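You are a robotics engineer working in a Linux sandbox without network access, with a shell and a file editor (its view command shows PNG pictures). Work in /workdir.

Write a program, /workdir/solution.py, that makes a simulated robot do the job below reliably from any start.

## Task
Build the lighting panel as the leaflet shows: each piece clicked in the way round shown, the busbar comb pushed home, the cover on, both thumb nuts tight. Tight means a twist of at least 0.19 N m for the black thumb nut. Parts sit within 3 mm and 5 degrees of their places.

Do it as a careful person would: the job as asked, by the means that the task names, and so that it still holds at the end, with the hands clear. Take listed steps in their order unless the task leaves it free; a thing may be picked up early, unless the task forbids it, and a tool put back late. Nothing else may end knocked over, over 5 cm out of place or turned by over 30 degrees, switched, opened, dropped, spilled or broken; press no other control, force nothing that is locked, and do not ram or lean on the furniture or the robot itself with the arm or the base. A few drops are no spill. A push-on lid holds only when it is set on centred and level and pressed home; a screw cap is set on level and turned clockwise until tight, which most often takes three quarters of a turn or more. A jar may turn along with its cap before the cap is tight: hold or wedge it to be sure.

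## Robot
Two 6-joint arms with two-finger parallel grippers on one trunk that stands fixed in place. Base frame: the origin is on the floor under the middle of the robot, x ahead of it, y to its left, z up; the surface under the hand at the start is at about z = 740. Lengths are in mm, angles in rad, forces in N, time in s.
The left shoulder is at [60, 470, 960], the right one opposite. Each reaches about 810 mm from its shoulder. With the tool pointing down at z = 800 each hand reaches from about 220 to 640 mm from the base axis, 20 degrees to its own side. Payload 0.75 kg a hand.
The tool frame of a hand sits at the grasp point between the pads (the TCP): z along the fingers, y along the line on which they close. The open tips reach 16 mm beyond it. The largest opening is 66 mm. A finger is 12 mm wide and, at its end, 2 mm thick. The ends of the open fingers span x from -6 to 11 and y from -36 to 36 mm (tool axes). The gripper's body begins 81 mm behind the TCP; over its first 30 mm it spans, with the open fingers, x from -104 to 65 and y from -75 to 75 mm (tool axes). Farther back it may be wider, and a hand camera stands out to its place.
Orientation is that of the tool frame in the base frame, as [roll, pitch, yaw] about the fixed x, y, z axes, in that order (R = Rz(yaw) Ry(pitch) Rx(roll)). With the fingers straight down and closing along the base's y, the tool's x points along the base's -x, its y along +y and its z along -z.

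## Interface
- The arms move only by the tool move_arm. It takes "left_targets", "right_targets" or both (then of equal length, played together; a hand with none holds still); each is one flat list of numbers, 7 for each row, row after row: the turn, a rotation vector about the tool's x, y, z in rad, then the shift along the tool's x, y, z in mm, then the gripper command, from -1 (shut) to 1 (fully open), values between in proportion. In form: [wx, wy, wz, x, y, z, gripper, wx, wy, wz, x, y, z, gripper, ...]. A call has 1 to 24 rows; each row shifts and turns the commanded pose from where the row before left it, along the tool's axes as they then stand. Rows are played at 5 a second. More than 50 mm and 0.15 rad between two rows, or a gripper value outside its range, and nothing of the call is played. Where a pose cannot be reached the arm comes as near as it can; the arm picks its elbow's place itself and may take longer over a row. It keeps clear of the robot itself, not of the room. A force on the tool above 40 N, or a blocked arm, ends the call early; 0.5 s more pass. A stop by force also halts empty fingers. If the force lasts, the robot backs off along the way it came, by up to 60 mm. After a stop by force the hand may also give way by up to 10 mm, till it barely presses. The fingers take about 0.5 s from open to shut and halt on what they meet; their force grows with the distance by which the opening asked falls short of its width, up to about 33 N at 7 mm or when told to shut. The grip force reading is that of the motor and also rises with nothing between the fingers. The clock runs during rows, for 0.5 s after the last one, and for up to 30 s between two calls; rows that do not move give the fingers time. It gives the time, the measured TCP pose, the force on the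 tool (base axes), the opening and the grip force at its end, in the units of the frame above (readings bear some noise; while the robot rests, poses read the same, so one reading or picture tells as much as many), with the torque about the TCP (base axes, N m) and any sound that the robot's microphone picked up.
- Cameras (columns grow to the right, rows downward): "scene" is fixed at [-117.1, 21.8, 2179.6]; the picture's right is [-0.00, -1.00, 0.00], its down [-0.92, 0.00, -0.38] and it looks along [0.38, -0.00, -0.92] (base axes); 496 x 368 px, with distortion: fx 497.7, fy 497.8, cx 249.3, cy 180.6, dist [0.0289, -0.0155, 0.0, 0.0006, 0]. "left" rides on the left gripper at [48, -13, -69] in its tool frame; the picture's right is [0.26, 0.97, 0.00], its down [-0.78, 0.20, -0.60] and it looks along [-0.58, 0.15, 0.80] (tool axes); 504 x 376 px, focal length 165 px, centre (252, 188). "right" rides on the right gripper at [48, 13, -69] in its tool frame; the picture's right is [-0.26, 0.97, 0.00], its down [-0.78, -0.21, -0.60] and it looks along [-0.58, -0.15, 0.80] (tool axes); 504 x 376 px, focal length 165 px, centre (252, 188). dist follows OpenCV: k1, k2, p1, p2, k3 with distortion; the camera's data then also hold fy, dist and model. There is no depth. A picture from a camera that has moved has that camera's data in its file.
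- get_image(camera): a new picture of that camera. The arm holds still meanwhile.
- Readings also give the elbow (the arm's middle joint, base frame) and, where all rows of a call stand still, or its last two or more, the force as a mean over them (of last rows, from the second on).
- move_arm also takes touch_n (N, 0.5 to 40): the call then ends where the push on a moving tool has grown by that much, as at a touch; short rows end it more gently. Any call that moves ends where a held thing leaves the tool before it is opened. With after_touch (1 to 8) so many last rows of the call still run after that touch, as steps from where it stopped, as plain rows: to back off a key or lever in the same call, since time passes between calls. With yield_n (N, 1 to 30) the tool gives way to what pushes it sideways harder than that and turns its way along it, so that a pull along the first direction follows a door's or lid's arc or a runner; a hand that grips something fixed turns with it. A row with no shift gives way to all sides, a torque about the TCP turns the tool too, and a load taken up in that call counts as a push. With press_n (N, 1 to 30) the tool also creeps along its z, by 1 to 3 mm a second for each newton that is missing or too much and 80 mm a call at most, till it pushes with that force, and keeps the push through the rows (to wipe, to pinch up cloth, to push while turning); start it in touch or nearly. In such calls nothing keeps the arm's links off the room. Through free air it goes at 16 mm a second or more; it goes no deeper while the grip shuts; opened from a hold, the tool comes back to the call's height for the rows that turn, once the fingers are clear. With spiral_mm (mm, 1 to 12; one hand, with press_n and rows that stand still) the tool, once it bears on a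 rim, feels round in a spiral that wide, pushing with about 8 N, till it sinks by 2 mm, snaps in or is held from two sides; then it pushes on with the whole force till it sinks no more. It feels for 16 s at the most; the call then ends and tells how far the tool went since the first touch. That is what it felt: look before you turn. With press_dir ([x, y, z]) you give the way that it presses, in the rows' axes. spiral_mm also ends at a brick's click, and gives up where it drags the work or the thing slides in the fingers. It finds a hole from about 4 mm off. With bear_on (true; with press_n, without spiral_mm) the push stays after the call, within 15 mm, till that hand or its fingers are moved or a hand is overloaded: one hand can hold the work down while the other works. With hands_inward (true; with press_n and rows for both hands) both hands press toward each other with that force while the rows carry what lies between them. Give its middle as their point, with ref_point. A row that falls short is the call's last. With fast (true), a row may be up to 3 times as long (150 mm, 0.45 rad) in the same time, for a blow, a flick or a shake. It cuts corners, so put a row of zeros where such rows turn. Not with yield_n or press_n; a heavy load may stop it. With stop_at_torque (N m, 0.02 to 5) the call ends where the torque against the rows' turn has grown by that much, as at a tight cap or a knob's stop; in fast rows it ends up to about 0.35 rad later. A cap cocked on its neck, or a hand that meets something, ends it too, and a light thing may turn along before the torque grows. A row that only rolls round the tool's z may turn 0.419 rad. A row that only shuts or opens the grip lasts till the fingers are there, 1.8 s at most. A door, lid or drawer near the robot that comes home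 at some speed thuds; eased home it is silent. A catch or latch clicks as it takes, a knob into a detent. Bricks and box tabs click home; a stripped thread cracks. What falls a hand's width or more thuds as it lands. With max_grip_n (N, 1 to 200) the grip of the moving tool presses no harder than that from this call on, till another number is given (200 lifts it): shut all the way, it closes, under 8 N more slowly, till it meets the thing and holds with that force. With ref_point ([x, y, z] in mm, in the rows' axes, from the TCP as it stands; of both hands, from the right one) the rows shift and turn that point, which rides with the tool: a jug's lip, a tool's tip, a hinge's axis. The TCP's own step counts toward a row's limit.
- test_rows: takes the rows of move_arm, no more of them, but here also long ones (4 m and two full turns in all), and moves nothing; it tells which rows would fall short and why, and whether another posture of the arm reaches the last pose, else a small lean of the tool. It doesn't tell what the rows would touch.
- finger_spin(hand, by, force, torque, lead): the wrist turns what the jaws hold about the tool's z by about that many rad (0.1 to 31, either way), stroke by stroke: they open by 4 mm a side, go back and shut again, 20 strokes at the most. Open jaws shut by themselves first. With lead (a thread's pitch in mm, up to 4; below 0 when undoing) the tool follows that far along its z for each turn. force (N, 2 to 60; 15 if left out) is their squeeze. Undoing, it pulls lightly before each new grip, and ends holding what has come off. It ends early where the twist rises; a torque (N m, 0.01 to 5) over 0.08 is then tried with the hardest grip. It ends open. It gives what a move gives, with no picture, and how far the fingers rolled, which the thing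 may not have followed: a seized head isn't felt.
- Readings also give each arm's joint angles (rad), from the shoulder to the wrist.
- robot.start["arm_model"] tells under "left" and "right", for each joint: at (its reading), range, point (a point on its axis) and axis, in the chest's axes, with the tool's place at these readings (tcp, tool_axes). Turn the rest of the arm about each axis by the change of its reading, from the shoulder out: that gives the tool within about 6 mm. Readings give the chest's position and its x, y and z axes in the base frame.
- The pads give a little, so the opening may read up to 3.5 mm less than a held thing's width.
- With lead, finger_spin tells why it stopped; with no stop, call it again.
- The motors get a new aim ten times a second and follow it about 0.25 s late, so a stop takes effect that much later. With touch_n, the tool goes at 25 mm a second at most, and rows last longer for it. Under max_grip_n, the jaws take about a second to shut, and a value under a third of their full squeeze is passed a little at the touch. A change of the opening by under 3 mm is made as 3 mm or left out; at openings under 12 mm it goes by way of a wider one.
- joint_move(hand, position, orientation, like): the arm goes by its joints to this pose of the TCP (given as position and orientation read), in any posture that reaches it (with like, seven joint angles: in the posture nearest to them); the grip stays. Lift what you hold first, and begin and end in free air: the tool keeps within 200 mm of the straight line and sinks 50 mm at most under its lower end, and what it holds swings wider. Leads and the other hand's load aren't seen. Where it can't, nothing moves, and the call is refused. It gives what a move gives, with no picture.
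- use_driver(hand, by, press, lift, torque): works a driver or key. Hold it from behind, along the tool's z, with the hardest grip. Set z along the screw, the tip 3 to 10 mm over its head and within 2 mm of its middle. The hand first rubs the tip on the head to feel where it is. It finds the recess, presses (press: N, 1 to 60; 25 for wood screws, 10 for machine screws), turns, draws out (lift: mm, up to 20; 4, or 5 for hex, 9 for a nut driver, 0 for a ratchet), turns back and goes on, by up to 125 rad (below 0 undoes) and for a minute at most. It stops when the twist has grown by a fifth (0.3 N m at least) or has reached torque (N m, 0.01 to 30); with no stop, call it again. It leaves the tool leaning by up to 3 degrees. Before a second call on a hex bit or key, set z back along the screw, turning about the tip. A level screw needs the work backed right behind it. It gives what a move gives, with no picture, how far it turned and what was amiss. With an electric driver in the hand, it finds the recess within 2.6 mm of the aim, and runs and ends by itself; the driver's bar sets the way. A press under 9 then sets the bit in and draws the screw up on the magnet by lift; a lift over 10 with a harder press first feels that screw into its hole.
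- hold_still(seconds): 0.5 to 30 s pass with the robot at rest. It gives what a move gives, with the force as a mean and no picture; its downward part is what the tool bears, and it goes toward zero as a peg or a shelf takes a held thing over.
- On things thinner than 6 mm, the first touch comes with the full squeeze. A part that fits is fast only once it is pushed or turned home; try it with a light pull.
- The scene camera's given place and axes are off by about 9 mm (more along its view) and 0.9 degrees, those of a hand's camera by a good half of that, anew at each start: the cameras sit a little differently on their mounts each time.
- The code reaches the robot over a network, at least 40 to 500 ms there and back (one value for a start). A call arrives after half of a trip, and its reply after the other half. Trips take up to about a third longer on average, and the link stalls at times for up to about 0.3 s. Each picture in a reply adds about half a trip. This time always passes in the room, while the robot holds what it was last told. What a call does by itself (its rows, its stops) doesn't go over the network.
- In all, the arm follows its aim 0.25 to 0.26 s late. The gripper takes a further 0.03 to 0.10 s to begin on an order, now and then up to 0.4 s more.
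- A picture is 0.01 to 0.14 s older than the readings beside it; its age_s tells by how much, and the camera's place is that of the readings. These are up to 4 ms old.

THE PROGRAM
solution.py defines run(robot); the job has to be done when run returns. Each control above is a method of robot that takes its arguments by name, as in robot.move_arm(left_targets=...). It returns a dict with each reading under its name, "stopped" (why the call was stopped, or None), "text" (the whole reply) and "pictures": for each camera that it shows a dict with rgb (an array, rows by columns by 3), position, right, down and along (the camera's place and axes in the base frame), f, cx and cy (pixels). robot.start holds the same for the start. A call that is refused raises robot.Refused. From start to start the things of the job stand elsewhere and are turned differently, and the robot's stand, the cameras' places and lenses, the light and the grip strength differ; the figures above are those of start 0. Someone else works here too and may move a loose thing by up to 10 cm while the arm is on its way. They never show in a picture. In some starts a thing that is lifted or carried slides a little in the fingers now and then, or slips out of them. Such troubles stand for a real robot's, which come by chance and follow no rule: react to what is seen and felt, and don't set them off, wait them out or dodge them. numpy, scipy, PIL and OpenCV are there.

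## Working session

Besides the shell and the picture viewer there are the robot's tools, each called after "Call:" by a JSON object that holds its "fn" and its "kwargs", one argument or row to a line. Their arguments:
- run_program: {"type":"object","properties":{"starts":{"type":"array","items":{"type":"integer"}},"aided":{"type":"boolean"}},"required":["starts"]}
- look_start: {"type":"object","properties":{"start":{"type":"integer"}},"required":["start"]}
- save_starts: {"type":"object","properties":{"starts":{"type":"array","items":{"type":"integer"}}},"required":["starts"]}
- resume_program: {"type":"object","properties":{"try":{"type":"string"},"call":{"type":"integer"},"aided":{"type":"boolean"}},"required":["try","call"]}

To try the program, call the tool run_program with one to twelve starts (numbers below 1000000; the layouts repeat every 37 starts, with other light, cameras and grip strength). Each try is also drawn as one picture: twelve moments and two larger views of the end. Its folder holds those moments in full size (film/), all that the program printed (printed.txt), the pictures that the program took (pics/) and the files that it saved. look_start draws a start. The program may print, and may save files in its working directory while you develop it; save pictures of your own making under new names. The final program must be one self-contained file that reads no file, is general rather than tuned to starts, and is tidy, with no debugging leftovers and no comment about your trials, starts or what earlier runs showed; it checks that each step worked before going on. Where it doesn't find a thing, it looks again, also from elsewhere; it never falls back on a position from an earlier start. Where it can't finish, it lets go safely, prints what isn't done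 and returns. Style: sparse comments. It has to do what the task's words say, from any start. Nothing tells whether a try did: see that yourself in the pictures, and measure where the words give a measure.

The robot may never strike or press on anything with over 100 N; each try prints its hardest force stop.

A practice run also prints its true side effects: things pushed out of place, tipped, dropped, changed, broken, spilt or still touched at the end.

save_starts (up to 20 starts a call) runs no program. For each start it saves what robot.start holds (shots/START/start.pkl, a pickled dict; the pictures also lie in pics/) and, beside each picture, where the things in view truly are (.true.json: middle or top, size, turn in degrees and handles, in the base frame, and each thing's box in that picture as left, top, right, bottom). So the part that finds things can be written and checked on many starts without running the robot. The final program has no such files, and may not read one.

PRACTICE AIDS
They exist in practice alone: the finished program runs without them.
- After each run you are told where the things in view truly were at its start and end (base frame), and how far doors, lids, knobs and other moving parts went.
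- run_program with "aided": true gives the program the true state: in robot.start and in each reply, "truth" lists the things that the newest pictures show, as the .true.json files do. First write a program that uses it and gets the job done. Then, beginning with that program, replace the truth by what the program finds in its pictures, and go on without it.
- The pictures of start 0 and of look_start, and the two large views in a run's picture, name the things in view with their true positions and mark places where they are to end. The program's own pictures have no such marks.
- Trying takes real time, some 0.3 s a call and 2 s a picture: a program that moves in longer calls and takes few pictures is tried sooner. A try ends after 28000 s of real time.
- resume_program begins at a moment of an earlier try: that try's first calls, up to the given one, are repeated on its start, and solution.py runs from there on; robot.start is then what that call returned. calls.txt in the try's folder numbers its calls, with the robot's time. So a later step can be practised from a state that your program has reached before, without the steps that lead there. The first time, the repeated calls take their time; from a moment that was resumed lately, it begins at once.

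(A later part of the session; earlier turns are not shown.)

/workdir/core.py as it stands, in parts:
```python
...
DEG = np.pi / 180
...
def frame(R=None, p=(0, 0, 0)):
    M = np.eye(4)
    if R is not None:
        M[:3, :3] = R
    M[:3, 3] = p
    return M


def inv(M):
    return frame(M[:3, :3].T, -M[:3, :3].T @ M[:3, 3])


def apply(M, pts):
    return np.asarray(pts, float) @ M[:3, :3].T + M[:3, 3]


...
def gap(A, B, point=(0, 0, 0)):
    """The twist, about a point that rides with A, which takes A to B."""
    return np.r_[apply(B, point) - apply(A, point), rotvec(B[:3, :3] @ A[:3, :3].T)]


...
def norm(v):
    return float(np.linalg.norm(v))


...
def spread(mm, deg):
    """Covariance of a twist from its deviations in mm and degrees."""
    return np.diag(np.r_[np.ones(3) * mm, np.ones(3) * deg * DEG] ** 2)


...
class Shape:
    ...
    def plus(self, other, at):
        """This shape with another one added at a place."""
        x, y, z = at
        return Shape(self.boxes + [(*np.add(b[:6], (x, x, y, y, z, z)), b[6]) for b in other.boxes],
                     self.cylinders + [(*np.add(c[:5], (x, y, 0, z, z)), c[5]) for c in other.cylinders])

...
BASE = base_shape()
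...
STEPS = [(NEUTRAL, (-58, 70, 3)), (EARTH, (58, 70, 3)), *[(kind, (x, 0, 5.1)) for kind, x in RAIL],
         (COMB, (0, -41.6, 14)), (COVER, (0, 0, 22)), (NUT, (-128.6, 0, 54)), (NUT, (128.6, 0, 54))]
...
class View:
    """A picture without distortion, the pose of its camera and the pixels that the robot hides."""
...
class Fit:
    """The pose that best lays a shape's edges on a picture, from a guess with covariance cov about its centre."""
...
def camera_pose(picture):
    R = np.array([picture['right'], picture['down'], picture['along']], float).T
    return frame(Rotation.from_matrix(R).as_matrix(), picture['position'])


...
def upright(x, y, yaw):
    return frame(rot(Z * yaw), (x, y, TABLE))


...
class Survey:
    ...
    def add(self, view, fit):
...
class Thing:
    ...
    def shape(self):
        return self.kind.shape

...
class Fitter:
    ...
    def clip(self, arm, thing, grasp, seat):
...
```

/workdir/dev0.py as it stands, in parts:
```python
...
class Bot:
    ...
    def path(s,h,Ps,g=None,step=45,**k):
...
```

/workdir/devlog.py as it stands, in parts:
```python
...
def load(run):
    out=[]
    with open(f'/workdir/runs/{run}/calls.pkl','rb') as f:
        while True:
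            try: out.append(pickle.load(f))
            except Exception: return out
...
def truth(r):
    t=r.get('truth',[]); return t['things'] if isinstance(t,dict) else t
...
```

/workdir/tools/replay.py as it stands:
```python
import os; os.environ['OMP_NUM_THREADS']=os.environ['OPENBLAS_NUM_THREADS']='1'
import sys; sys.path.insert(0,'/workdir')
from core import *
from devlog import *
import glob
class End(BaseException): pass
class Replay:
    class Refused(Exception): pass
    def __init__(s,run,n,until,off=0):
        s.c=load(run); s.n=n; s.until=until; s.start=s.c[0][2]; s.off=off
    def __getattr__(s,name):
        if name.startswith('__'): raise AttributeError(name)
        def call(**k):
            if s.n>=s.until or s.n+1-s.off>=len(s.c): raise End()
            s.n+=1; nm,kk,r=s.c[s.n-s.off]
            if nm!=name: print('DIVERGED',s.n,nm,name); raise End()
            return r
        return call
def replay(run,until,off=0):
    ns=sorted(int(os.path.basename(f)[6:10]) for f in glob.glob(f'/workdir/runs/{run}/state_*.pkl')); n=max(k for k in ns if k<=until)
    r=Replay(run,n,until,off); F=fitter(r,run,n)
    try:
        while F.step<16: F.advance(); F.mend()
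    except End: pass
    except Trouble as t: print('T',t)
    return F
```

View /workdir/v/a.png

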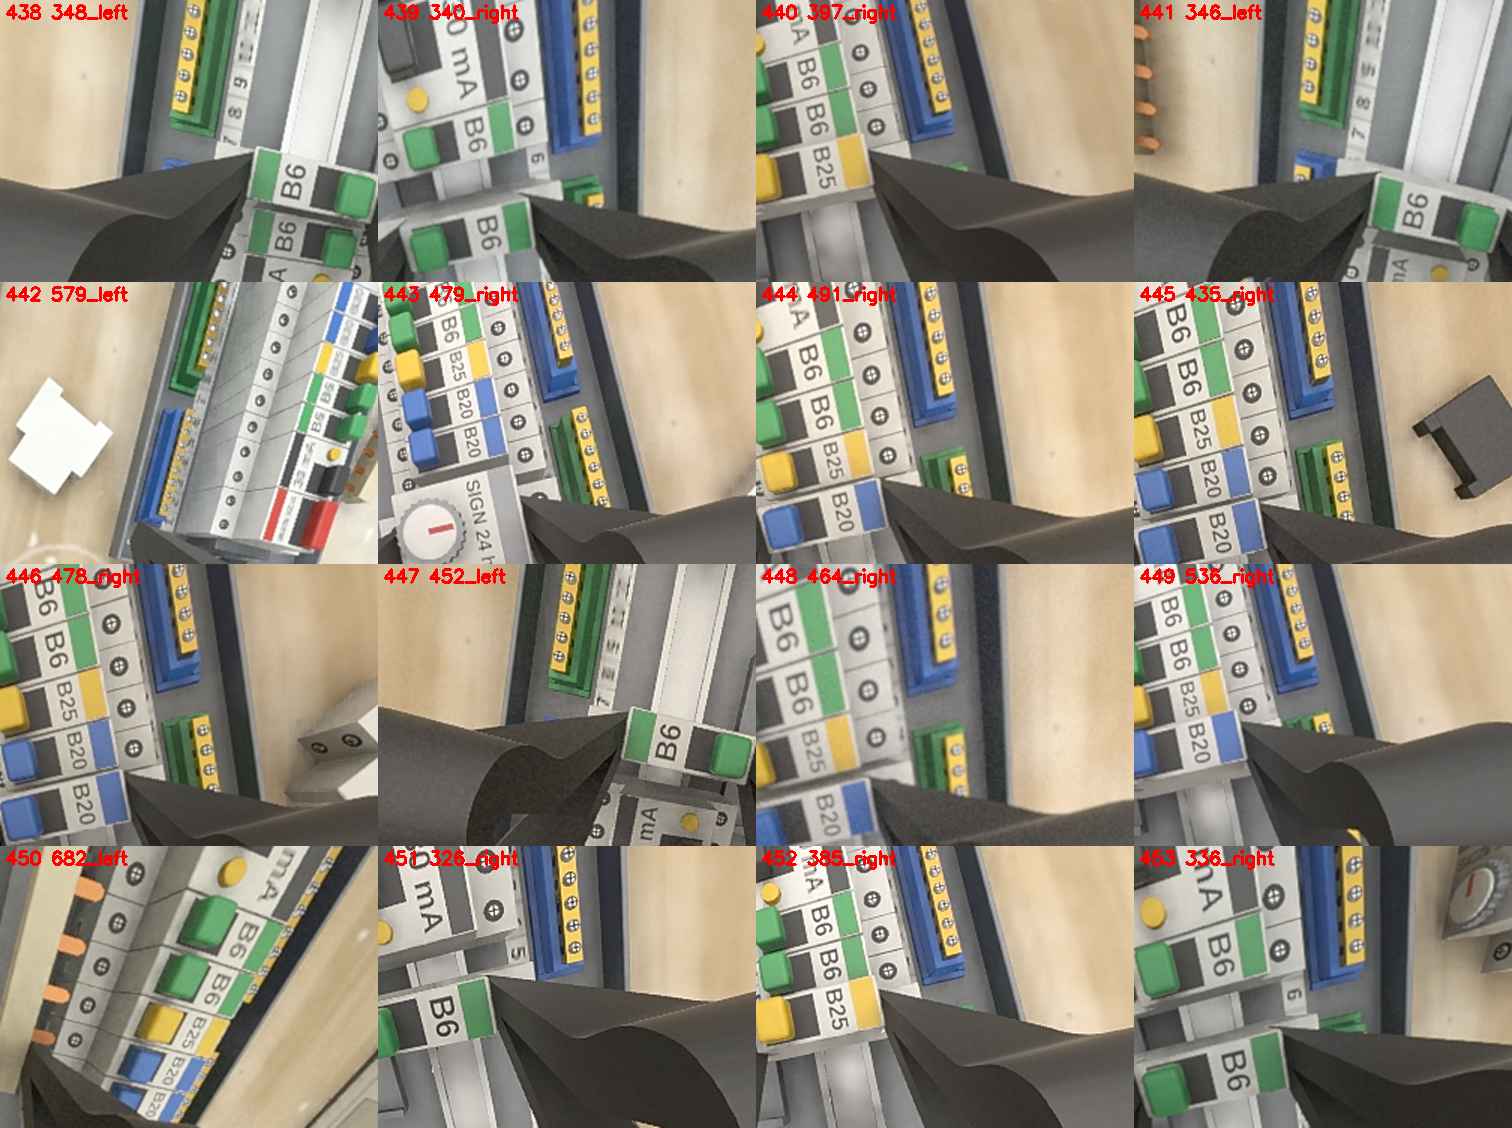

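View /workdir/v/b.png

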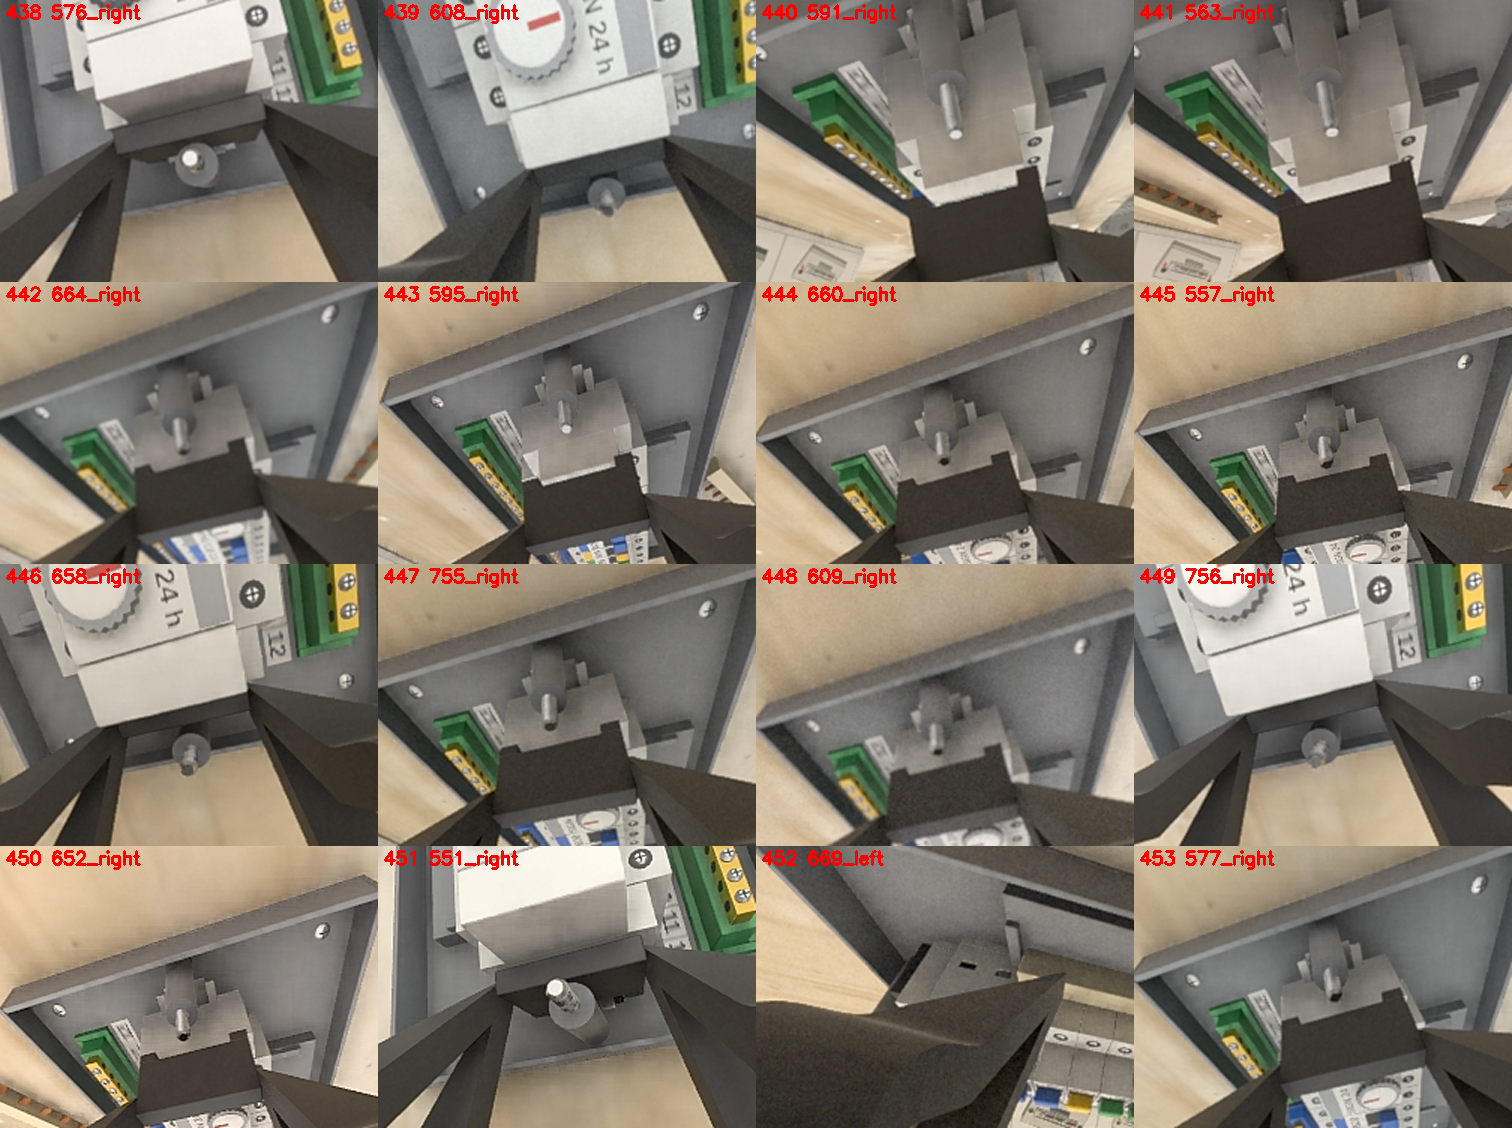

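```bash
cd /workdir && export OMP_NUM_THREADS=1 OPENBLAS_NUM_THREADS=1 && cat > tools/hid5.py <<'EOF'
"""hid5.py RUN:start:x:y:lastpic ... -> the last right-hand picture of the end stop's step, with a measure of its place"""
import sys,glob,json,os; sys.path.insert(0,'/workdir')
from core import *
cv2.setNumThreads(1)
tiles=[]; kind,at=STEPS[11]
panel=functools.reduce(lambda s,st:s.plus(st[0].shape,st[1]),STEPS[:11],BASE)
for a in sys.argv[1:]:
    run,s,x,y,last=a.split(':'); s,x,y,last=map(int,(s,x,y,last)); B=upright(x,y,-np.pi/2); seat=B@frame(p=at)
    fs=sorted(glob.glob('/workdir/runs/%s_start%d/pics/*_right.json'%(run,s)),key=lambda f:int(os.path.basename(f).split('_')[0]))
    best=None
    for f in fs:
        n=int(os.path.basename(f).split('_')[0])
        if not last-110<=n<=last-25: continue
        p=json.load(open(f)); P=camera_pose(p); L=apply(inv(P),apply(seat,kind.shape.centre)); uv=L[:2]/L[2]*165+(252,188)
        if 30<L[2] and norm(L)<150 and 60<uv[0]<440 and 20<uv[1]<260: best=f,uv,p
    f,uv,p=best; im=cv2.imread(f[:-4]+'png'); p['rgb']=im[...,::-1]; v=View(p,camera_pose(p))
    B2=Fit(v,panel,B,spread(9,3.5),[(kind.shape,seat)]).pose
    c=max([Fit(v,kind.shape,B2@frame(p=np.add(at,(0,0,dz))),spread(2.5,2),[(panel,B2)]) for dz in(0,4,8)],key=lambda f:f.share)
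    m=gap(frame(p=at),inv(B2)@c.pose); print(s,os.path.basename(f),'%.2f'%c.share,m[:3].round(1),(m[3:]/DEG).round(1))
    im=np.clip((im/255.)**0.65*255,0,255).astype(np.uint8)
    c=uv.astype(int); x0=int(np.clip(c[0]-126,0,252)); y0=int(np.clip(c[1]-94,0,188))
    im=cv2.resize(im[y0:y0+188,x0:x0+252],(378,282),interpolation=cv2.INTER_CUBIC)
    cv2.putText(im,'%d %s'%(s,os.path.basename(f)[:-5]),(5,18),0,0.6,(0,0,255),2); tiles.append(im)
cv2.imwrite('/workdir/v/b.png',np.vstack([np.hstack(tiles[i:i+4]) for i in range(0,len(tiles),4)]))
EOF
A="070:438:425:175:630 070:439:375:75:667 070:440:425:125:643 070:441:425:125:624 070:442:425:125:724 070:443:375:-25:655 070:444:475:75:720 070:445:425:125:617 071:446:425:125:712 071:447:425:125:809 071:448:425:75:660 071:449:475:75:810 071:450:425:125:712 071:451:425:25:597 071:452:475:75:669 071:453:425:25:635"
python tools/hid5.py $A; cmp solution.py final_070.py && cmp solution.py runs/071_start453/solution.py && echo same; grep -n -E "open\(|truth|pickle|imwrite|imread|np\.load|^import|^from" solution.py; grep -h -c Setback runs/07[01]_start*/printed.txt | tr '\n' ' '; grep -h Setback runs/07[01]_start*/printed.txt | sed -E 's/.*(slipped|not as it was|not held as was thought|fingers missed).*/\1/' | sort | uniq -c; grep -n -B8 -A3 -E "is not as it was|not held as was thought|%s slipped" solution.py | head -120
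```

```text
438 576_right.json 0.43 [ 1.8  0.8 12.4] [ 0.2 -0.5  0.3]
439 608_right.json 0.28 [ 3.3 -0.5  0.2] [-0.3  0.8  0.4]
440 595_right.json 0.48 [2.3 0.7 8.8] [ 0.7 -1.5 -1.2]
441 570_right.json 0.48 [1.7 1.1 9.6] [ 0.6 -1.5 -1.4]
442 670_right.json 0.45 [ 0.3 -0.9  9.9] [ 0.6 -0.6 -0.2]
443 601_right.json 0.52 [ 1.7 -0.2 11.2] [-0.3 -0.9 -0.3]
444 662_right.json 0.53 [ 1.5 -0.4 11. ] [ 0.3 -0.6 -0.4]
445 560_right.json 0.52 [ 2.5 -0.9 10.3] [ 0.6 -0.2 -0.3]
446 658_right.json 0.32 [0.5 0.9 8.3] [-0.1  0.1 -0.3]
447 759_right.json 0.49 [ 1.8 -0.2 10. ] [-0.6  0.4 -0.1]
448 611_right.json 0.49 [ 1.3 -0.2 12. ] [ 0.5 -1.  -0.7]
449 756_right.json 0.45 [1.  1.1 1.3] [-0.3 -0.   0.1]
450 656_right.json 0.58 [ 2.5  0.1 10.7] [-0.1 -1.  -0.3]
451 551_right.json 0.48 [2.  0.  9.6] [ 0.  -0.4  0.4]
452 606_right.json 0.58 [ 2.2 -0.7 10.7] [ 0.2 -0.7 -0.5]
453 580_right.json 0.47 [ 2.2 -1.   9.7] [-0.4 -1.2  0.1]
same
2:import collections
3:import contextlib
4:import copy
5:import functools
6:import itertools
8:import cv2
9:import numpy as np
10:from scipy.optimize import linear_sum_assignment
11:from scipy.spatial.transform import Rotation
1 0 1 0 1 1 3 0 2 4 2 3 2 0 0 0       1 fingers missed
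      5 not as it was
      7 not held as was thought
      7 slipped
829-                way = np.concatenate([between(A, B, 0.5) for A, B in itertools.pairwise([before] + [B for _, B in some])])
830-                on_line = way[np.linalg.norm(way[:, :3, 3] - self.told[:3, 3], axis=1).argmin()]
831-                self.aim, self.adrift = on_line if 'line' in why else self.told, True
832-                if 'left the tool' in why:
833-                    self.span = 0, 0
834-                if not self.emptied:
835-                    raise Trouble('the %s arm was stopped: %s' % (self.hand, why))
836-            if self.emptied:
837:                raise Changed('the %s slipped' % self.load.kind.name)
838-
839-    def follow(self, path, pace=1.0, force=np.zeros(3), **options):
840-        """Travels through these joint angles, easing in and out; the fingertips may push with a force meanwhile."""
--
2019-        bench, kind, before = self.bench, thing.kind, thing.pose
2020-        bench.park(bench.other(arm))
2021-        arm.grip = 1.0
2022-        M = back(M, 45)
2023-        bench.travel(arm, arm.raised(arm.solve(M), max(0.0, TABLE + 75 - M[2, 3])))
2024-        view = bench.picture(arm)
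2025-        bench.observe(view)
2026-        if thing not in bench.loose or thing.kind is not kind or norm(gap(before, thing.pose)[3:]) > 0.3:
2027:            raise Changed('the %s is not as it was' % kind.name)
2028-        fit = Fit(view, thing.shape, thing.pose, thing.doubt, bench.scenery(thing))
2029-        weight = weigh([view], thing.shape, fit.pose, bench.scenery(thing))
2030-        if not plausible(kind, fit.share, weight, 0.65):
--
2090-        change = gap(thing.pose, fit.pose, thing.shape.centre)
2091-        thing.pose = fit.pose
2092-        thing.vote(view, others, True)
2093-        bench.sort_out(FAMILY[kind])
2094-        arm.hold, mistaken = inv(tool) @ thing.pose, thing.kind is not kind or not np.allclose(thing.pose, fit.pose)
2095-        if mistaken or fit is not fits[0] or kind is STOP and not dim:
2096-            arm.taken = arm.hold
2097-        if mistaken or norm(change[:3]) > 9 or norm(change[3:]) > 7 * DEG:
2098:            raise Changed('the %s is not held as was thought' % kind.name)
2099-        return view
2100-
2101-    def carry(self, arm, pose):
```

View /workdir/v/b.png

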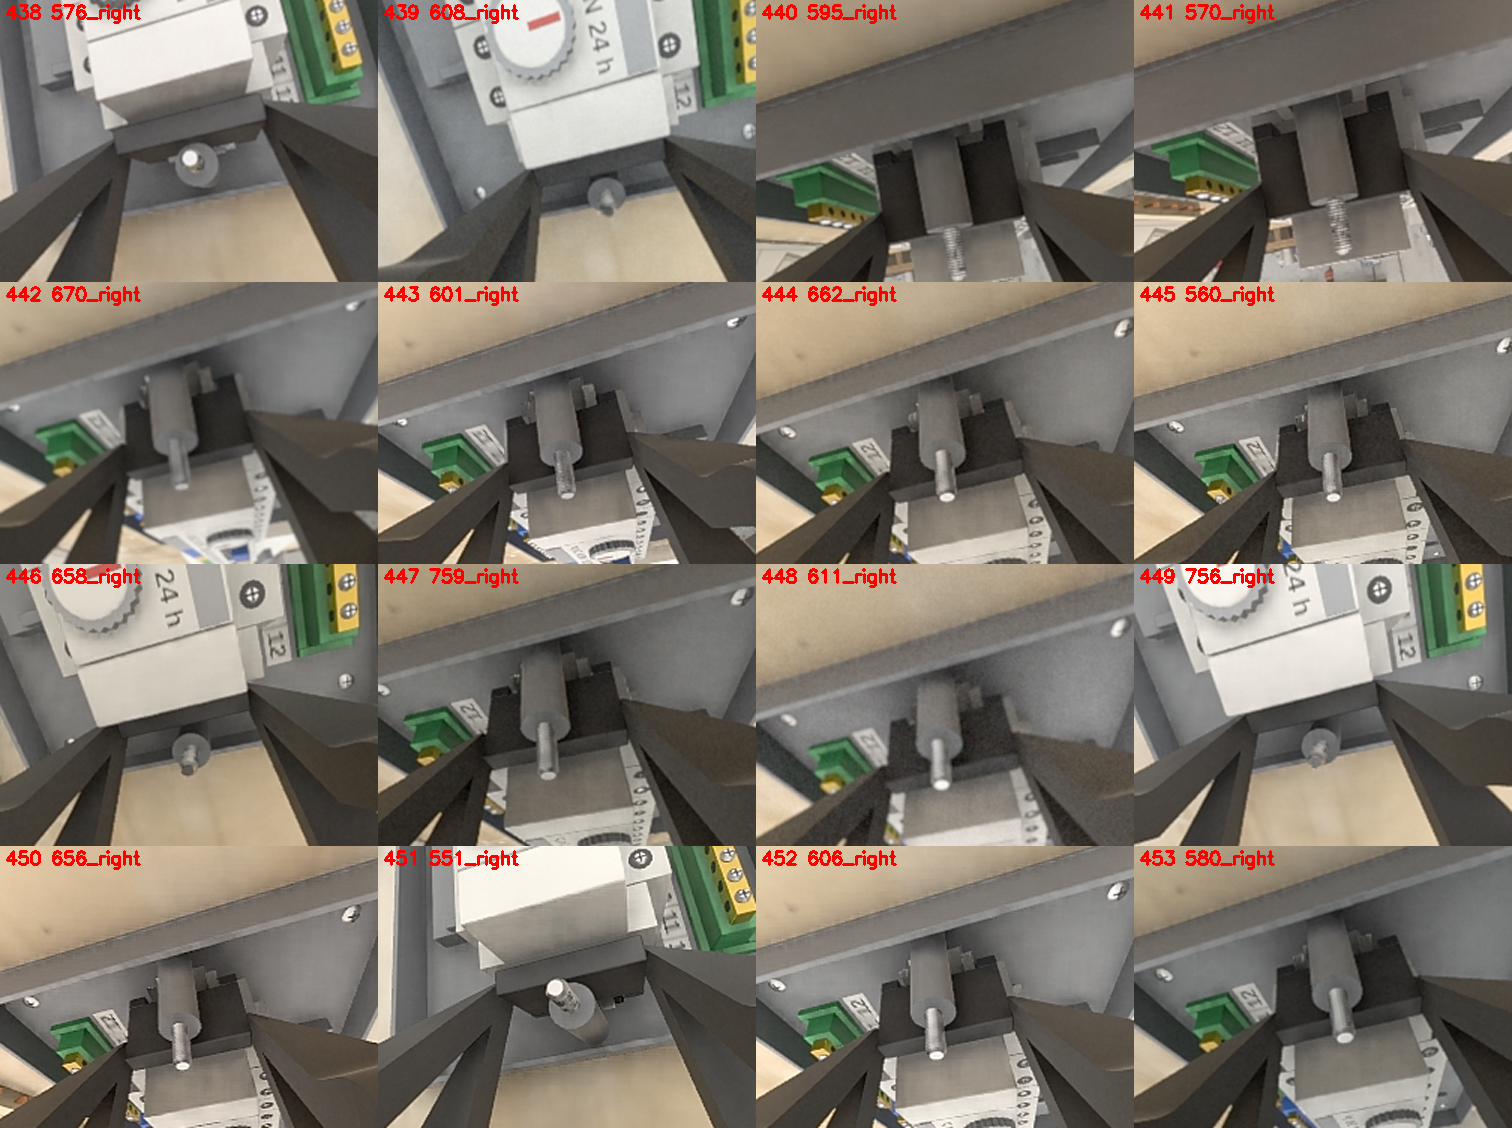

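```bash
cd /workdir && export OMP_NUM_THREADS=1 OPENBLAS_NUM_THREADS=1 && ls runs/070_start444/pics/*.png | wc -l; python - <<'EOF'
import glob,json,os,numpy as np
for s,r,a,b in ((444,'070',650,722),(438,'070',566,632)):
    print(s)
    for f in sorted(glob.glob('runs/%s_start%d/pics/*.json'%(r,s))):
        n=int(os.path.basename(f).split('_')[0])
        if a<=n<=b and 'true' not in f:
            p=json.load(open(f)); print('  ',os.path.basename(f),np.round(p['position']).astype(int))
EOF
grep -n "def clip" -A62 solution.py
```

```text
140
444
   655_right.json [ 351 -107  859]
   657_right.json [ 457 -113  917]
   660_right.json [ 456 -108  894]
   662_right.json [ 457 -108  851]
   683_left.json [350  26 890]
   691_left.json [349  26 866]
   694_left.json [385 112 894]
   697_left.json [387 112 859]
   708_left.json [292  52 844]
   720_left.json [313  48 846]
438
   568_right.json [ 492 -324  794]
   571_right.json [443  30 950]
   573_right.json [443  31 928]
   576_right.json [444  32 884]
   594_left.json [241  99 888]
   601_left.json [242  99 865]
   604_left.json [343 219 895]
   607_left.json [344 218 861]
   619_left.json [251 162 843]
   630_left.json [268 154 847]
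   632_left.json [313 584 904]
2361:    def clip(self, arm, thing, grasp, seat):
2362-        way, on_rail = way_in(thing.kind), thing.kind not in (NEUTRAL, EARTH)
2363-        seating = Seating(self.hands, arm, seat, -X * on_rail)
2364-        seating.arrive(way)
2365-        for k, sunk in enumerate(seating.pecks(4.8, (3.0, 1.0) if on_rail else (0.9, 0.9))):
2366-            if (sunk or k > 2) and seating.click() or (sunk and not on_rail):
2367-                break
2368-        else:
2369-            seating.give_up(way[0])
2370-        self.hands.release(arm, 9)
2371-        self.secure(thing)
2372-
2373-    def thumb(self, kind, at):
2374-        top = kind.shape.bounds[1, 2]
2375-        self.hands.press(np.add(at, (0, 10, 68) if top > 60 else (0, 0, top)), -Z, attitudes((0, 12, 24)), 0, FIRM)
2376-
2377-    def secure(self, thing):
2378-        """Presses a part that has not snapped in yet from above."""
2379-        for _ in range(2):
2380-            if not self.bench.clicked:
2381-                self.thumb(*STEPS[self.step])
2382-        if not self.bench.clicked:
2383-            raise Trouble('the %s did not click in' % thing.kind.name)
2384-        self.mount(thing)
2385-
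2386-    def mend(self):
2387-        """Presses the parts again, the nearest to the newest first, while fewer are heard to be in than should be."""
2388-        clipped, newest = STEPS[:min(self.step, CLIPPED)], STEPS[self.step - 1][1]
2389-        for kind, at in sorted(clipped, key=lambda step: norm(np.subtract(step[1], newest))):
2390-            if self.bench.clicks + self.unclipped < len(clipped):
2391-                with contextlib.suppress(Trouble):
2392-                    self.recover()
2393-                    self.thumb(kind, at)
2394-        self.unclipped, self.bench.heard = max(len(clipped) - self.bench.clicks, 0), ''
2395-
2396-    def comb(self, arm, thing, grasp, seat):
2397-        seating = Seating(self.hands, arm, seat)
2398-        seating.arrive([(0, 0, 45), (0, 0, 10)])
2399-        if not any(seating.pecks(5.0, (0.9, 3.0))):
2400-            seating.give_up((0, 0, 45))
2401-        self.hands.release(arm, 6)
2402-        self.push_home(thing)
2403-
2404-    def push_home(self, comb):
2405-        leans = [rot(X * a * DEG) @ rot(Z * s * np.pi / 2) @ DOWN for a in (20, 27, 35, 45, 55) for s in BOTH]
2406-        home, miss = np.array(STEPS[self.step][1]), COMB_WAY
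2407-        for forces in ((8, 14, 20), (14, 20, 26), (20, 26, 32)):
2408-            miss = self.placed(comb, self.hands.press(home + (0, miss[1] - 17, 6), Y, leans, 46, forces, 3 - miss[1]))
2409-            if norm(miss[:3]) < 2.5 and norm(miss[3:]) < 4:
2410-                return self.mount(comb)
2411-            if norm(miss[[0, 2]]) > 3 or norm(miss[3:]) > 8:
2412-                break
2413-        raise Trouble('the comb did not go home')
2414-
2415-    def placed(self, thing, arm=None):
2416-        """How far the part of this step is seen to be from its place, in mm and degrees."""
2417-        bench, place = self.bench, frame(p=STEPS[self.step][1])
2418-        views = [bench.picture(arm)] if arm else bench.look(thing.middle, 130 + thing.shape.radius)
2419-        if not views:
2420-            raise Trouble('the %s cannot be looked at' % thing.kind.name)
2421-        view, others = views[0], bench.scenery(thing)[1:]
2422-        seated = thing.shape, bench.survey.base @ place
2423-        base = Fit(view, bench.panel, bench.survey.base, bench.survey.doubt(view), [*others, seated]).pose
```

```bash
cd /workdir && python - <<'EOF'
import glob,json,os,numpy as np
for r,s,last in (('070',444,720),('070',445,617),('071',446,712),('071',447,809),('071',448,660),('071',449,810),('071',450,712),('071',451,597),('071',452,669),('071',453,635)):
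    out=[]
    for f in sorted(glob.glob('runs/%s_start%d/pics/*.json'%(r,s)),key=lambda f:int(os.path.basename(f).split('_')[0])):
        n=int(os.path.basename(f).split('_')[0])
        if n>last and 'true' not in f and len(out)<2:
            out.append((os.path.basename(f)[:-5],np.round(json.load(open(f))['position']).astype(int).tolist()))
    print(s,out)
EOF
sed -n 718,726p runs/070_start444/calls.txt | cut -c1-110
cat > solution.py <<'EOF'
def run(robot):
    robot.get_image(camera='scene')
EOF
```

```text
444 [('723_left', [335, 446, 903]), ('732_left', [335, 454, 881])]
445 [('619_left', [430, 401, 908]), ('626_left', [431, 400, 886])]
446 [('714_left', [322, 533, 905]), ('721_left', [321, 536, 883])]
447 [('812_left', [377, 467, 905]), ('819_left', [374, 466, 882])]
448 [('662_left', [340, 381, 907]), ('670_left', [338, 383, 883])]
449 [('813_left', [471, 330, 911]), ('820_left', [470, 331, 886])]
450 [('714_left', [469, 412, 905]), ('721_left', [465, 414, 878])]
451 [('601_left', [322, 484, 905]), ('608_left', [322, 486, 883])]
452 [('671_left', [508, 402, 905]), ('678_left', [503, 397, 878])]
453 [('637_left', [303, 384, 903]), ('644_left', [301, 386, 881])]
718 1669.2 s get_image
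719 1677.9 s move_arm
720 1678.4 s get_image
721 1680.4 s move_arm
722 1680.8 s get_image
723 1682.8 s move_arm
724 1684.5 s move_arm
725 1686.4 s move_arm
726 1688.3 s move_arm
```

Call:
{"fn": "resume_program", "kwargs": {
  "try": "070_start444",
  "call": 726
}}

```text
start 444: the program ran to its end; ended at 1689 s after 1 calls; force stops 0; side effects: lb nut2 is still touched; picture: runs/072_start444/film.png
truly, at the start (base frame, mm): busbar comb middle [332.0, 77.0, 748.0], turned 89.0 degrees; white panel cover middle [408.0, 410.0, 766.0], turned -91.0 degrees; blue neutral bar middle [574.0, 322.0, 748.0], turned -150.0 degrees; green earth bar middle [698.0, 419.0, 748.0], turned -154.0 degrees; red main switch middle [504.0, -431.0, 758.0], turned 16.0 degrees; black earth leakage trip middle [407.0, -116.0, 758.0], turned -13.0 degrees; green breaker middle [367.0, -265.0, 778.0], turned -91.0 degrees; green breaker middle [597.0, -148.0, 778.0], turned -80.0 degrees; yellow breaker middle [398.0, -327.0, 778.0], turned -68.0 degrees; blue breaker middle [334.0, -210.0, 778.0], turned -81.0 degrees; blue breaker middle [521.0, -268.0, 778.0], turned -107.0 degrees; grey time switch middle [634.0, -293.0, 758.0], turned -170.0 degrees; white blanking piece middle [320.0, -61.0, 749.0], turned -166.0 degrees; black end stop middle [636.0, -68.0, 745.0], turned -52.0 degrees; black thumb nut middle [766.0, -360.0, 748.0], turned 75.0 degrees; black thumb nut middle [555.0, -335.0, 748.0], turned 175.0 degrees
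truly, at the end (base frame, mm): busbar comb middle [433.0, 76.0, 762.0], turned -90.0 degrees; white panel cover middle [475.0, 75.0, 790.0], turned -90.0 degrees; blue neutral bar middle [545.0, 133.0, 756.0], turned -90.0 degrees; green earth bar middle [545.0, 17.0, 756.0], turned 90.0 degrees; red main switch middle [475.0, 165.0, 784.0], turned -90.0 degrees; black earth leakage trip middle [475.0, 129.0, 784.0], turned -90.0 degrees; green breaker middle [475.0, 102.0, 784.0], turned -90.0 degrees; green breaker middle [475.0, 84.0, 784.0], turned -90.0 degrees; yellow breaker middle [475.0, 66.0, 784.0], turned -90.0 degrees; blue breaker middle [475.0, 30.0, 784.0], turned -90.0 degrees; blue breaker middle [475.0, 48.0, 784.0], turned -90.0 degrees; grey time switch middle [475.0, 3.0, 782.0], turned -90.0 degrees; white blanking piece middle [475.0, -24.0, 779.0], turned -90.0 degrees; black end stop middle [475.0, -38.0, 763.0], turned 90.0 degrees; black thumb nut middle [766.0, -360.0, 748.0], turned 75.0 degrees; leaflet middle [825.0, 85.0, 873.0], turned -96.0 degrees
```

```bash
cd /workdir && cat tools/verify.py | head -50; grep -n -E "STOP|EARTH|NEUTRAL" final_070.py | head -40; grep -n "class Kind" -A28 final_070.py; ls; ls v | head -80
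```

```text
from replay import *
import re
def check(run):
    c=load(run); last={}; stops=[]; snd=collections.Counter()
    for i,(nm,k,r) in enumerate(c):
        seen=collections.defaultdict(list)
        for t in truth(r): seen[t['name']].append(t)
        for n,ts in seen.items(): last.setdefault(n,[]).extend(ts)
        for w in re.findall(r'heard: ([^\n]*)',r.get('text','')): snd[w[:14]]+=1
        if r.get('stopped') and 'force' in r['stopped']: stops.append(i)
    m=np.array(last['red main switch'][-1]['centre'][:2])-(0,90); B=frame(rot(Z*-np.pi/2),np.r_[np.round((m-25)/50)*50+25,TABLE]); out=[]
    for kind,at in STEPS:
        want=np.array(at)+kind.shape.centre; best=None
        for t in reversed(last.get(kind.name,[])):
            e=apply(inv(B),t['centre'])-want
            if norm(e[:2])<(8.9 if len([1 for k,_ in STEPS if k is kind])>1 else 1e9): best=(e,t); break
        if not best: out.append(kind.name+' never'); continue
        e,t=best; n=len(kind.turns); dy=0 if kind is NUT else (t['yaw']+90+180/n)%(360/n)-180/n
        if norm(e)>2.0 or abs(dy)>2 or t['tilt']>2: out.append('%s %s yaw %d tilt %d'%(kind.name,e.round(1),dy,t['tilt']))
    print(run,len(c)-1,'calls %.0fs'%[r['time_s'] for _,_,r in c if 'time_s' in r][-1],dict(snd),'stops',stops,out)
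if __name__=='__main__':
    for a in sys.argv[1:]:
        for d in sorted(glob.glob('/workdir/runs/'+a+'*')): check(os.path.basename(d))
312:NEUTRAL, EARTH = bar('blue neutral bar', BLUE), bar('green earth bar', GREEN)
313:STOP = Kind('black end stop', Shape(saddle(4.8, 25.7, 35.7, BLACK)),
328:        (BLUE_BREAKER, 45), (TIMER, 72), (BLANK, 99), (STOP, 113)]
329:STEPS = [(NEUTRAL, (-58, 70, 3)), (EARTH, (58, 70, 3)), *[(kind, (x, 0, 5.1)) for kind, x in RAIL],
1052:CLUES = [(WHITE, 45, 0.3, [COVER]), (WHITE, 9, 0.3, BODIES), (BLUE, 6, 0.15, [NEUTRAL, BLUE_BREAKER]),
1053:         (GREEN, 6, 0.15, [EARTH, GREEN_BREAKER]), (YELLOW, 6, 0.15, [YELLOW_BREAKER]), (BLACK, 7, 0.3, [STOP, NUT]),
1869:        topples = thing.pose[2, 2] > 0.9 and thing.kind in (NUT, BLANK, STOP, *FAMILY[BLUE_BREAKER])
2080:        dim = kind is STOP and (np.abs(apply(inv(bench.survey.base), thing.middle)) < BASE.bounds[1] + 55 * Z).all()
2095:        if mistaken or fit is not fits[0] or kind is STOP and not dim:
2297:    if kind in (NEUTRAL, EARTH):
2299:    if kind is STOP:
2362:        way, on_rail = way_in(thing.kind), thing.kind not in (NEUTRAL, EARTH)
270:class Kind:
271-    """A sort of part. Each of its faces is (middle, closing axis, half sizes of the face pair's box, penalty).
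272-    Turns leave it the same; a mistake is a turn that leaves only its main body the same."""
273-
274-    def __init__(self, name, shape, faces, rests, turns=1, rise=20, lean=50, clarity=0.48):
275-        self.name, self.shape, self.faces, self.rests, self.clarity = name, shape, faces, rests, clarity
276-        self.rise, self.lean = rise, lean * DEG
277-        self.skin = skin(shape, max(12, shape.radius / 7))
278-        self.flesh = np.vstack([self.skin, *(shape.lo + (shape.hi - shape.lo) * (0.25 + 0.5 * corner) for corner in CORNERS)])
279-        self.turns = [frame(rot(Z * 2 * np.pi * k / turns)) for k in range(turns)]
280-        self.mistakes = {1: [HALF_TURN], 2: [frame(rot(X * np.pi), Z * (shape.lo[0, 2] + shape.hi[0, 2]))]}.get(turns, [])
281-
282-    def resting(self, R, xy, level=TABLE):
283-        low = ((self.shape.lo[:, None] + CORNERS * (self.shape.hi - self.shape.lo)[:, None]) @ R[2]).min()
284-        return frame(R, np.r_[xy[:2] - (R @ self.shape.centre)[:2], level - low])
285-
286-
287-def rail_kind(name, w, y=41, turns=1, **looks):
288-    faces = [((0, 0, 56), 1, (w, 22.5, 12), 0.0), ((0, 0, 30), 0, (w, y, 28), 0.5)]
289-    faces += [((0, s * (y + 22.5) / 2, 22), 2, (w, (y - 22.5) / 2, 22), 1.5) for s in BOTH]
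290-    return Kind(name, module(w, y=y, **looks), faces, FLAT + ON_SIDE, turns, clarity=0.38 if w < 10 and y > 40 else 0.48)
291-
292-
293-def breaker(name, colour):
294-    return rail_kind(name, 8.9, lever=(-6.4, 6.4), colour=colour)
295-
296-
297-def bar(name, colour):
298-    shape = Shape([(-45, 45, -8, 8, 0, 18, colour), (-42, 42, -4, 4, 18, 26, BRASS)],
__pycache__
base0.pkl
body.pkl
build.sh
core.py
core_050.py
core_051.py
core_052.py
core_053.py
core_054.py
core_055.py
core_059.py
core_060.py
core_061.py
core_062.py
core_063.py
dev0.py
devlog.py
final.py
final_049.py
final_055.py
final_064.py
final_070.py
fing.pkl
gt.pkl
hues.pkl
lay2.pkl
layouts.pkl
params.pkl
params0.pkl
pics
runs
shots
solution.py
src
src_ctx10
src_ctx7
start0
sv4.pkl
tools
v
a.png
b.png
k.pkl
m0.png
m1.png
m2.png
```

```bash
cd /workdir && sed -n '/^def bar(/,/^STEPS/p' final_070.py | head -150; python - <<'EOF'
import json,glob
f=sorted(glob.glob('/workdir/shots/*/pics/*scene*.true.json'))[0]
d=json.load(open(f))
for t in (d if isinstance(d,list) else d.get('things',d)): print(json.dumps(t)[:330])
EOF
```

```text
def bar(name, colour):
    shape = Shape([(-45, 45, -8, 8, 0, 18, colour), (-42, 42, -4, 4, 18, 26, BRASS)],
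                  [(x, 0, 3, 26, 26.2, (85, 80, 72)) for x in range(-35, 36, 10)])
    faces = [((x, 0, 11.5), 1, (20, 8, 6.8), abs(x) / 40) for x in (-22, 0, 22)]
    faces += [((x, 0, 13), 2, (15, 8, 13), 0.2) for x in (-24, 24)]
    return Kind(name, shape, faces, FLAT + ON_END, 2, clarity=0.4)


MAIN = rail_kind('red main switch', 17.9, lever=(-15.6, 15.6), colour=RED)
TRIP = rail_kind('black earth leakage trip', 17.9, lever=(-15.5, 1.6), colour=BLACK, rounds=[(10, -11.4, 3.5, 68, 71, YELLOW)])
TIMER = rail_kind('grey time switch', 17.9, boxes=[(-17.4, 17.4, 13.6, 21, 68, 68.2, (165, 160, 150))],
                  rounds=[(0, -9, 11.5, 68, 72.5, (150, 142, 128)), (0, -9, 9.3, 72.5, 72.8, WHITE)])
BLANK = rail_kind('white blanking piece', 8.9, y=32, turns=2)
GREEN_BREAKER, YELLOW_BREAKER = breaker('green breaker', GREEN), breaker('yellow breaker', YELLOW)
BLUE_BREAKER = breaker('blue breaker', BLUE)
NEUTRAL, EARTH = bar('blue neutral bar', BLUE), bar('green earth bar', GREEN)
STOP = Kind('black end stop', Shape(saddle(4.8, 25.7, 35.7, BLACK)),
            [((0, 0, 25.7), 1, (5, 25.7, 10), 0.0), ((0, 0, 22), 0, (4.8, 26, 14), 0.5), ((0, 0, 20.5), 2, (5, 12, 15.1), 1.0)]
            + [((0, s * 21.5, 17.85), 2, (5, 8, 17.85), 1.5) for s in BOTH],
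            FLAT + ON_SIDE, 2)
COMB = Kind('busbar comb', Shape([(-53.5, 53.5, -13, 0.6, 0, 16.5, CREAM)]
                                 + [(x - 2.4, x + 2.4, 0.6, 12.2, 8, 10.8, COPPER) for x in range(-45, 46, 18)]),
            [((x, -6.2, 12.5), 1, (9, 6.8, 4), abs(x) / 30) for x in (-36, 0, 36)]
            + [((x, -6.2, z), axis, (9, 6.8, h), 3.0) for x in (-36, 36) for z, axis, h in ((4, 1, 4), (8.25, 2, 8.25))]
            + [((0, 6.4, 9.4), 0, (29.4, 7, 8), 3.5)], FLAT, clarity=0.38)
COVER = Kind('white panel cover', cover_shape(), [((0, -56, 42), 1, (20, 8, 10), 0.0)], FLAT, rise=50)
NUT = Kind('black thumb nut', Shape([], [(0, 0, 12.3, 6.4, 17, BLACK), (0, 0, 7.3, 0, 6.4, BLACK),
                                         *[(0, 0, 3, z, z + 0.1, (9, 9, 8)) for z in (-0.1, 17)]]),
           [((0, 0, 10), 1, (12, 12.8, 7), 0.0), ((0, 0, 11.5), 0, (12.8, 12, 5.5), 2.0)], FLAT, 24, lean=11, clarity=0.45)

RAIL = [(MAIN, -90), (TRIP, -54), (GREEN_BREAKER, -27), (GREEN_BREAKER, -9), (YELLOW_BREAKER, 9), (BLUE_BREAKER, 27),
        (BLUE_BREAKER, 45), (TIMER, 72), (BLANK, 99), (STOP, 113)]
STEPS = [(NEUTRAL, (-58, 70, 3)), (EARTH, (58, 70, 3)), *[(kind, (x, 0, 5.1)) for kind, x in RAIL],
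{"name": "busbar comb", "centre": [332.0, 77.0, 748.0], "size": [107.0, 26.0, 17.0], "yaw": 89.0, "tilt": 0, "foot_top_z": [740.0, 757.0], "box": [214, 221, 251, 231]}
{"name": "white panel cover", "centre": [408.0, 410.0, 766.0], "size": [286.0, 196.0, 52.0], "yaw": -91.0, "tilt": 0, "foot_top_z": [740.0, 792.0], "box": [70, 169, 171, 236]}
{"name": "blue neutral bar", "centre": [574.0, 322.0, 748.0], "size": [90.0, 16.0, 26.0], "yaw": -150.0, "tilt": 90, "foot_top_z": [740.0, 756.0], "box": [147, 140, 166, 166]}
{"name": "green earth bar", "centre": [698.0, 419.0, 748.0], "size": [90.0, 16.0, 26.0], "yaw": -154.0, "tilt": 90, "foot_top_z": [740.0, 756.0], "box": [121, 106, 138, 132]}
{"name": "red main switch", "centre": [504.0, -431.0, 758.0], "size": [36.0, 82.0, 77.0], "yaw": 16.0, "tilt": 90, "foot_top_z": [740.0, 776.0], "box": [386, 159, 418, 185]}
{"name": "black earth leakage trip", "centre": [407.0, -116.0, 758.0], "size": [36.0, 82.0, 77.0], "yaw": -13.0, "tilt": 90, "foot_top_z": [740.0, 776.0], "box": [282, 190, 312, 217]}
{"name": "green breaker", "centre": [367.0, -265.0, 778.0], "size": [18.0, 82.0, 77.0], "yaw": -91.0, "tilt": 0, "foot_top_z": [740.0, 817.0], "box": [343, 198, 354, 229]}
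{"name": "green breaker", "centre": [597.0, -148.0, 778.0], "size": [18.0, 82.0, 77.0], "yaw": -80.0, "tilt": 0, "foot_top_z": [740.0, 817.0], "box": [299, 130, 311, 159]}
{"name": "yellow breaker", "centre": [398.0, -327.0, 778.0], "size": [18.0, 82.0, 77.0], "yaw": -68.0, "tilt": 0, "foot_top_z": [740.0, 817.0], "box": [358, 190, 379, 220]}
{"name": "blue breaker", "centre": [334.0, -210.0, 778.0], "size": [18.0, 82.0, 77.0], "yaw": -81.0, "tilt": 0, "foot_top_z": [740.0, 817.0], "box": [323, 209, 337, 240]}
{"name": "blue breaker", "centre": [521.0, -268.0, 778.0], "size": [18.0, 82.0, 77.0], "yaw": -107.0, "tilt": 0, "foot_top_z": [740.0, 817.0]}
{"name": "grey time switch", "centre": [634.0, -293.0, 758.0], "size": [36.0, 82.0, 73.0], "yaw": -170.0, "tilt": 90, "foot_top_z": [740.0, 776.0], "box": [334, 120, 364, 146]}
{"name": "white blanking piece", "centre": [320.0, -61.0, 749.0], "size": [18.0, 64.0, 68.0], "yaw": -166.0, "tilt": 90, "foot_top_z": [740.0, 758.0], "box": [266, 216, 291, 244]}
{"name": "black end stop", "centre": [636.0, -68.0, 745.0], "size": [10.0, 52.0, 36.0], "yaw": -52.0, "tilt": 90, "foot_top_z": [740.0, 750.0], "box": [270, 128, 288, 146]}
{"name": "black thumb nut", "centre": [766.0, -360.0, 748.0], "size": [26.0, 26.0, 17.0], "yaw": 75.0, "tilt": 0, "foot_top_z": [740.0, 757.0], "box": [362, 96, 371, 105]}
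{"name": "black thumb nut", "centre": [555.0, -335.0, 748.0], "size": [26.0, 26.0, 17.0], "yaw": 175.0, "tilt": 0, "foot_top_z": [740.0, 757.0], "box": [362, 154, 370, 162]}
```

```bash
cd /workdir && cp final_070.py solution.py; sed -n '/^def saddle(/,/^def cover_shape/p' final_070.py | head -50; export OMP_NUM_THREADS=1 OPENBLAS_NUM_THREADS=1; cat > tools/yaws.py <<'EOF'
from replay import *
for a in sys.argv[1:]:
  for d in sorted(glob.glob('/workdir/runs/'+a+'*')):
    try: c=load(os.path.basename(d))
    except Exception as e: continue
    seq=collections.defaultdict(list)
    for i,(nm,k,r) in enumerate(c):
        for t in truth(r): seq[t['name']].append((i,t))
    print(os.path.basename(d),{n.split()[-1]+n[0]:seq[n][-1][1]['yaw'] for n in ('blue neutral bar','green earth bar','black end stop','white blanking piece') if seq[n]})
    b=seq['white blanking piece']; print('    blank',[(i,int(t['yaw']),int(t['centre'][2])) for i,t in b if t['tilt']<10 and t['centre'][2]>778][:400:3][:12])
EOF
cd tools && python yaws.py 063
```

```text
def saddle(w, y, z, colour):
    """A body with a slot for the rail."""
    return [(-w, w, -y, y, 5.4, z, colour)] + [(-w, w, s * 17.9, s * y, 0, 5.4, colour) for s in BOTH]


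def module(w, lever=None, colour=None, boxes=(), rounds=(), y=41):
    boxes = saddle(w, y, 44, WHITE) + [(-w, w, -22.5, 22.5, 44, 68, WHITE), *boxes]
    if lever:
        boxes += [(*lever, -17.6, -7.6, 68, 76.6, colour), (0.5 - w, w - 0.5, 13.6, 21, 68, 68.2, colour),
                  (lever[0] - 0.5, lever[1] + 0.5, -16, 0.5, 68, 68.2, BLACK)]
    if y > 40:
        rounds = [(x, s * 32, 3.8, 44, 44.2, (85, 80, 72)) for x in ((-9, 9) if w > 10 else (0,)) for s in BOTH] + list(rounds)
    return Shape(boxes, rounds)


def cover_shape():
063_start414 {'barb': 90.0, 'barg': -90.0, 'stopb': -90.0, 'piecew': 90.0}
    blank [(408, 120, 800), (411, 120, 781), (427, 90, 799), (430, 90, 790), (433, 90, 787), (436, 90, 780), (439, 90, 779), (442, 90, 779), (445, 90, 779), (448, 90, 779), (451, 90, 779), (454, 90, 779)]
063_start415 {'barb': -90.0, 'barg': 90.0, 'stopb': 90.0, 'piecew': -90.0}
    blank [(524, -90, 799), (527, -90, 790), (530, -90, 780), (533, -90, 779), (536, -90, 779), (539, -90, 779), (542, -90, 779), (545, -90, 779), (548, -90, 779), (551, -90, 779), (554, -90, 779), (557, -90, 779)]
063_start416 {'barb': -90.0, 'barg': -90.0, 'stopb': -90.0, 'piecew': -90.0}
    blank [(530, -89, 800), (533, -90, 792), (536, -90, 791), (539, -90, 780), (542, -90, 779), (545, -90, 779), (555, -90, 779), (558, -90, 779), (561, -90, 779), (564, -90, 779), (567, -90, 779), (570, -90, 779)]
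063_start417 {'barb': -90.0, 'barg': -90.0, 'stopb': 90.0, 'piecew': -90.0}
    blank [(802, -89, 898), (805, -90, 787), (808, -90, 788), (811, -89, 787), (814, -90, 780), (817, -90, 779), (820, -90, 779), (823, -90, 779), (826, -90, 779), (829, -90, 779), (832, -90, 779), (835, -90, 779)]
063_start418 {'barb': -90.0, 'barg': 90.0, 'stopb': -90.0, 'piecew': -90.0}
    blank [(530, -90, 987), (533, -90, 792), (536, -90, 791), (539, -90, 790), (542, -90, 780), (545, -90, 779), (548, -90, 779), (551, -90, 779), (554, -90, 779), (557, -90, 779), (560, -90, 779), (563, -90, 779)]
063_start419 {'barb': -90.0, 'barg': -90.0, 'stopb': 90.0, 'piecew': -90.0}
    blank [(556, -90, 895), (559, -90, 789), (562, -90, 789), (565, -90, 780), (568, -90, 779), (571, -90, 779), (574, -90, 779), (577, -90, 779), (580, -90, 779), (583, -90, 779), (586, -90, 779), (589, -90, 779)]
063_start420 {'barb': -90.0, 'barg': -90.0, 'stopb': -90.0, 'piecew': -90.0}
    blank [(558, -89, 802), (561, -90, 791), (564, -90, 787), (567, -89, 784), (570, -90, 787), (573, -91, 784), (576, -90, 780), (579, -90, 779), (582, -90, 779), (585, -90, 779), (588, -90, 779), (591, -90, 779)]
063_start421 {'barb': 90.0, 'barg': -90.0, 'stopb': -90.0, 'piecew': 90.0}
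    blank [(619, 88, 837), (622, 89, 779), (638, 90, 801), (641, 90, 790), (644, 90, 787), (647, 90, 780), (650, 90, 779), (653, 90, 779), (656, 90, 779), (659, 90, 779), (662, 90, 779), (665, 90, 779)]
```

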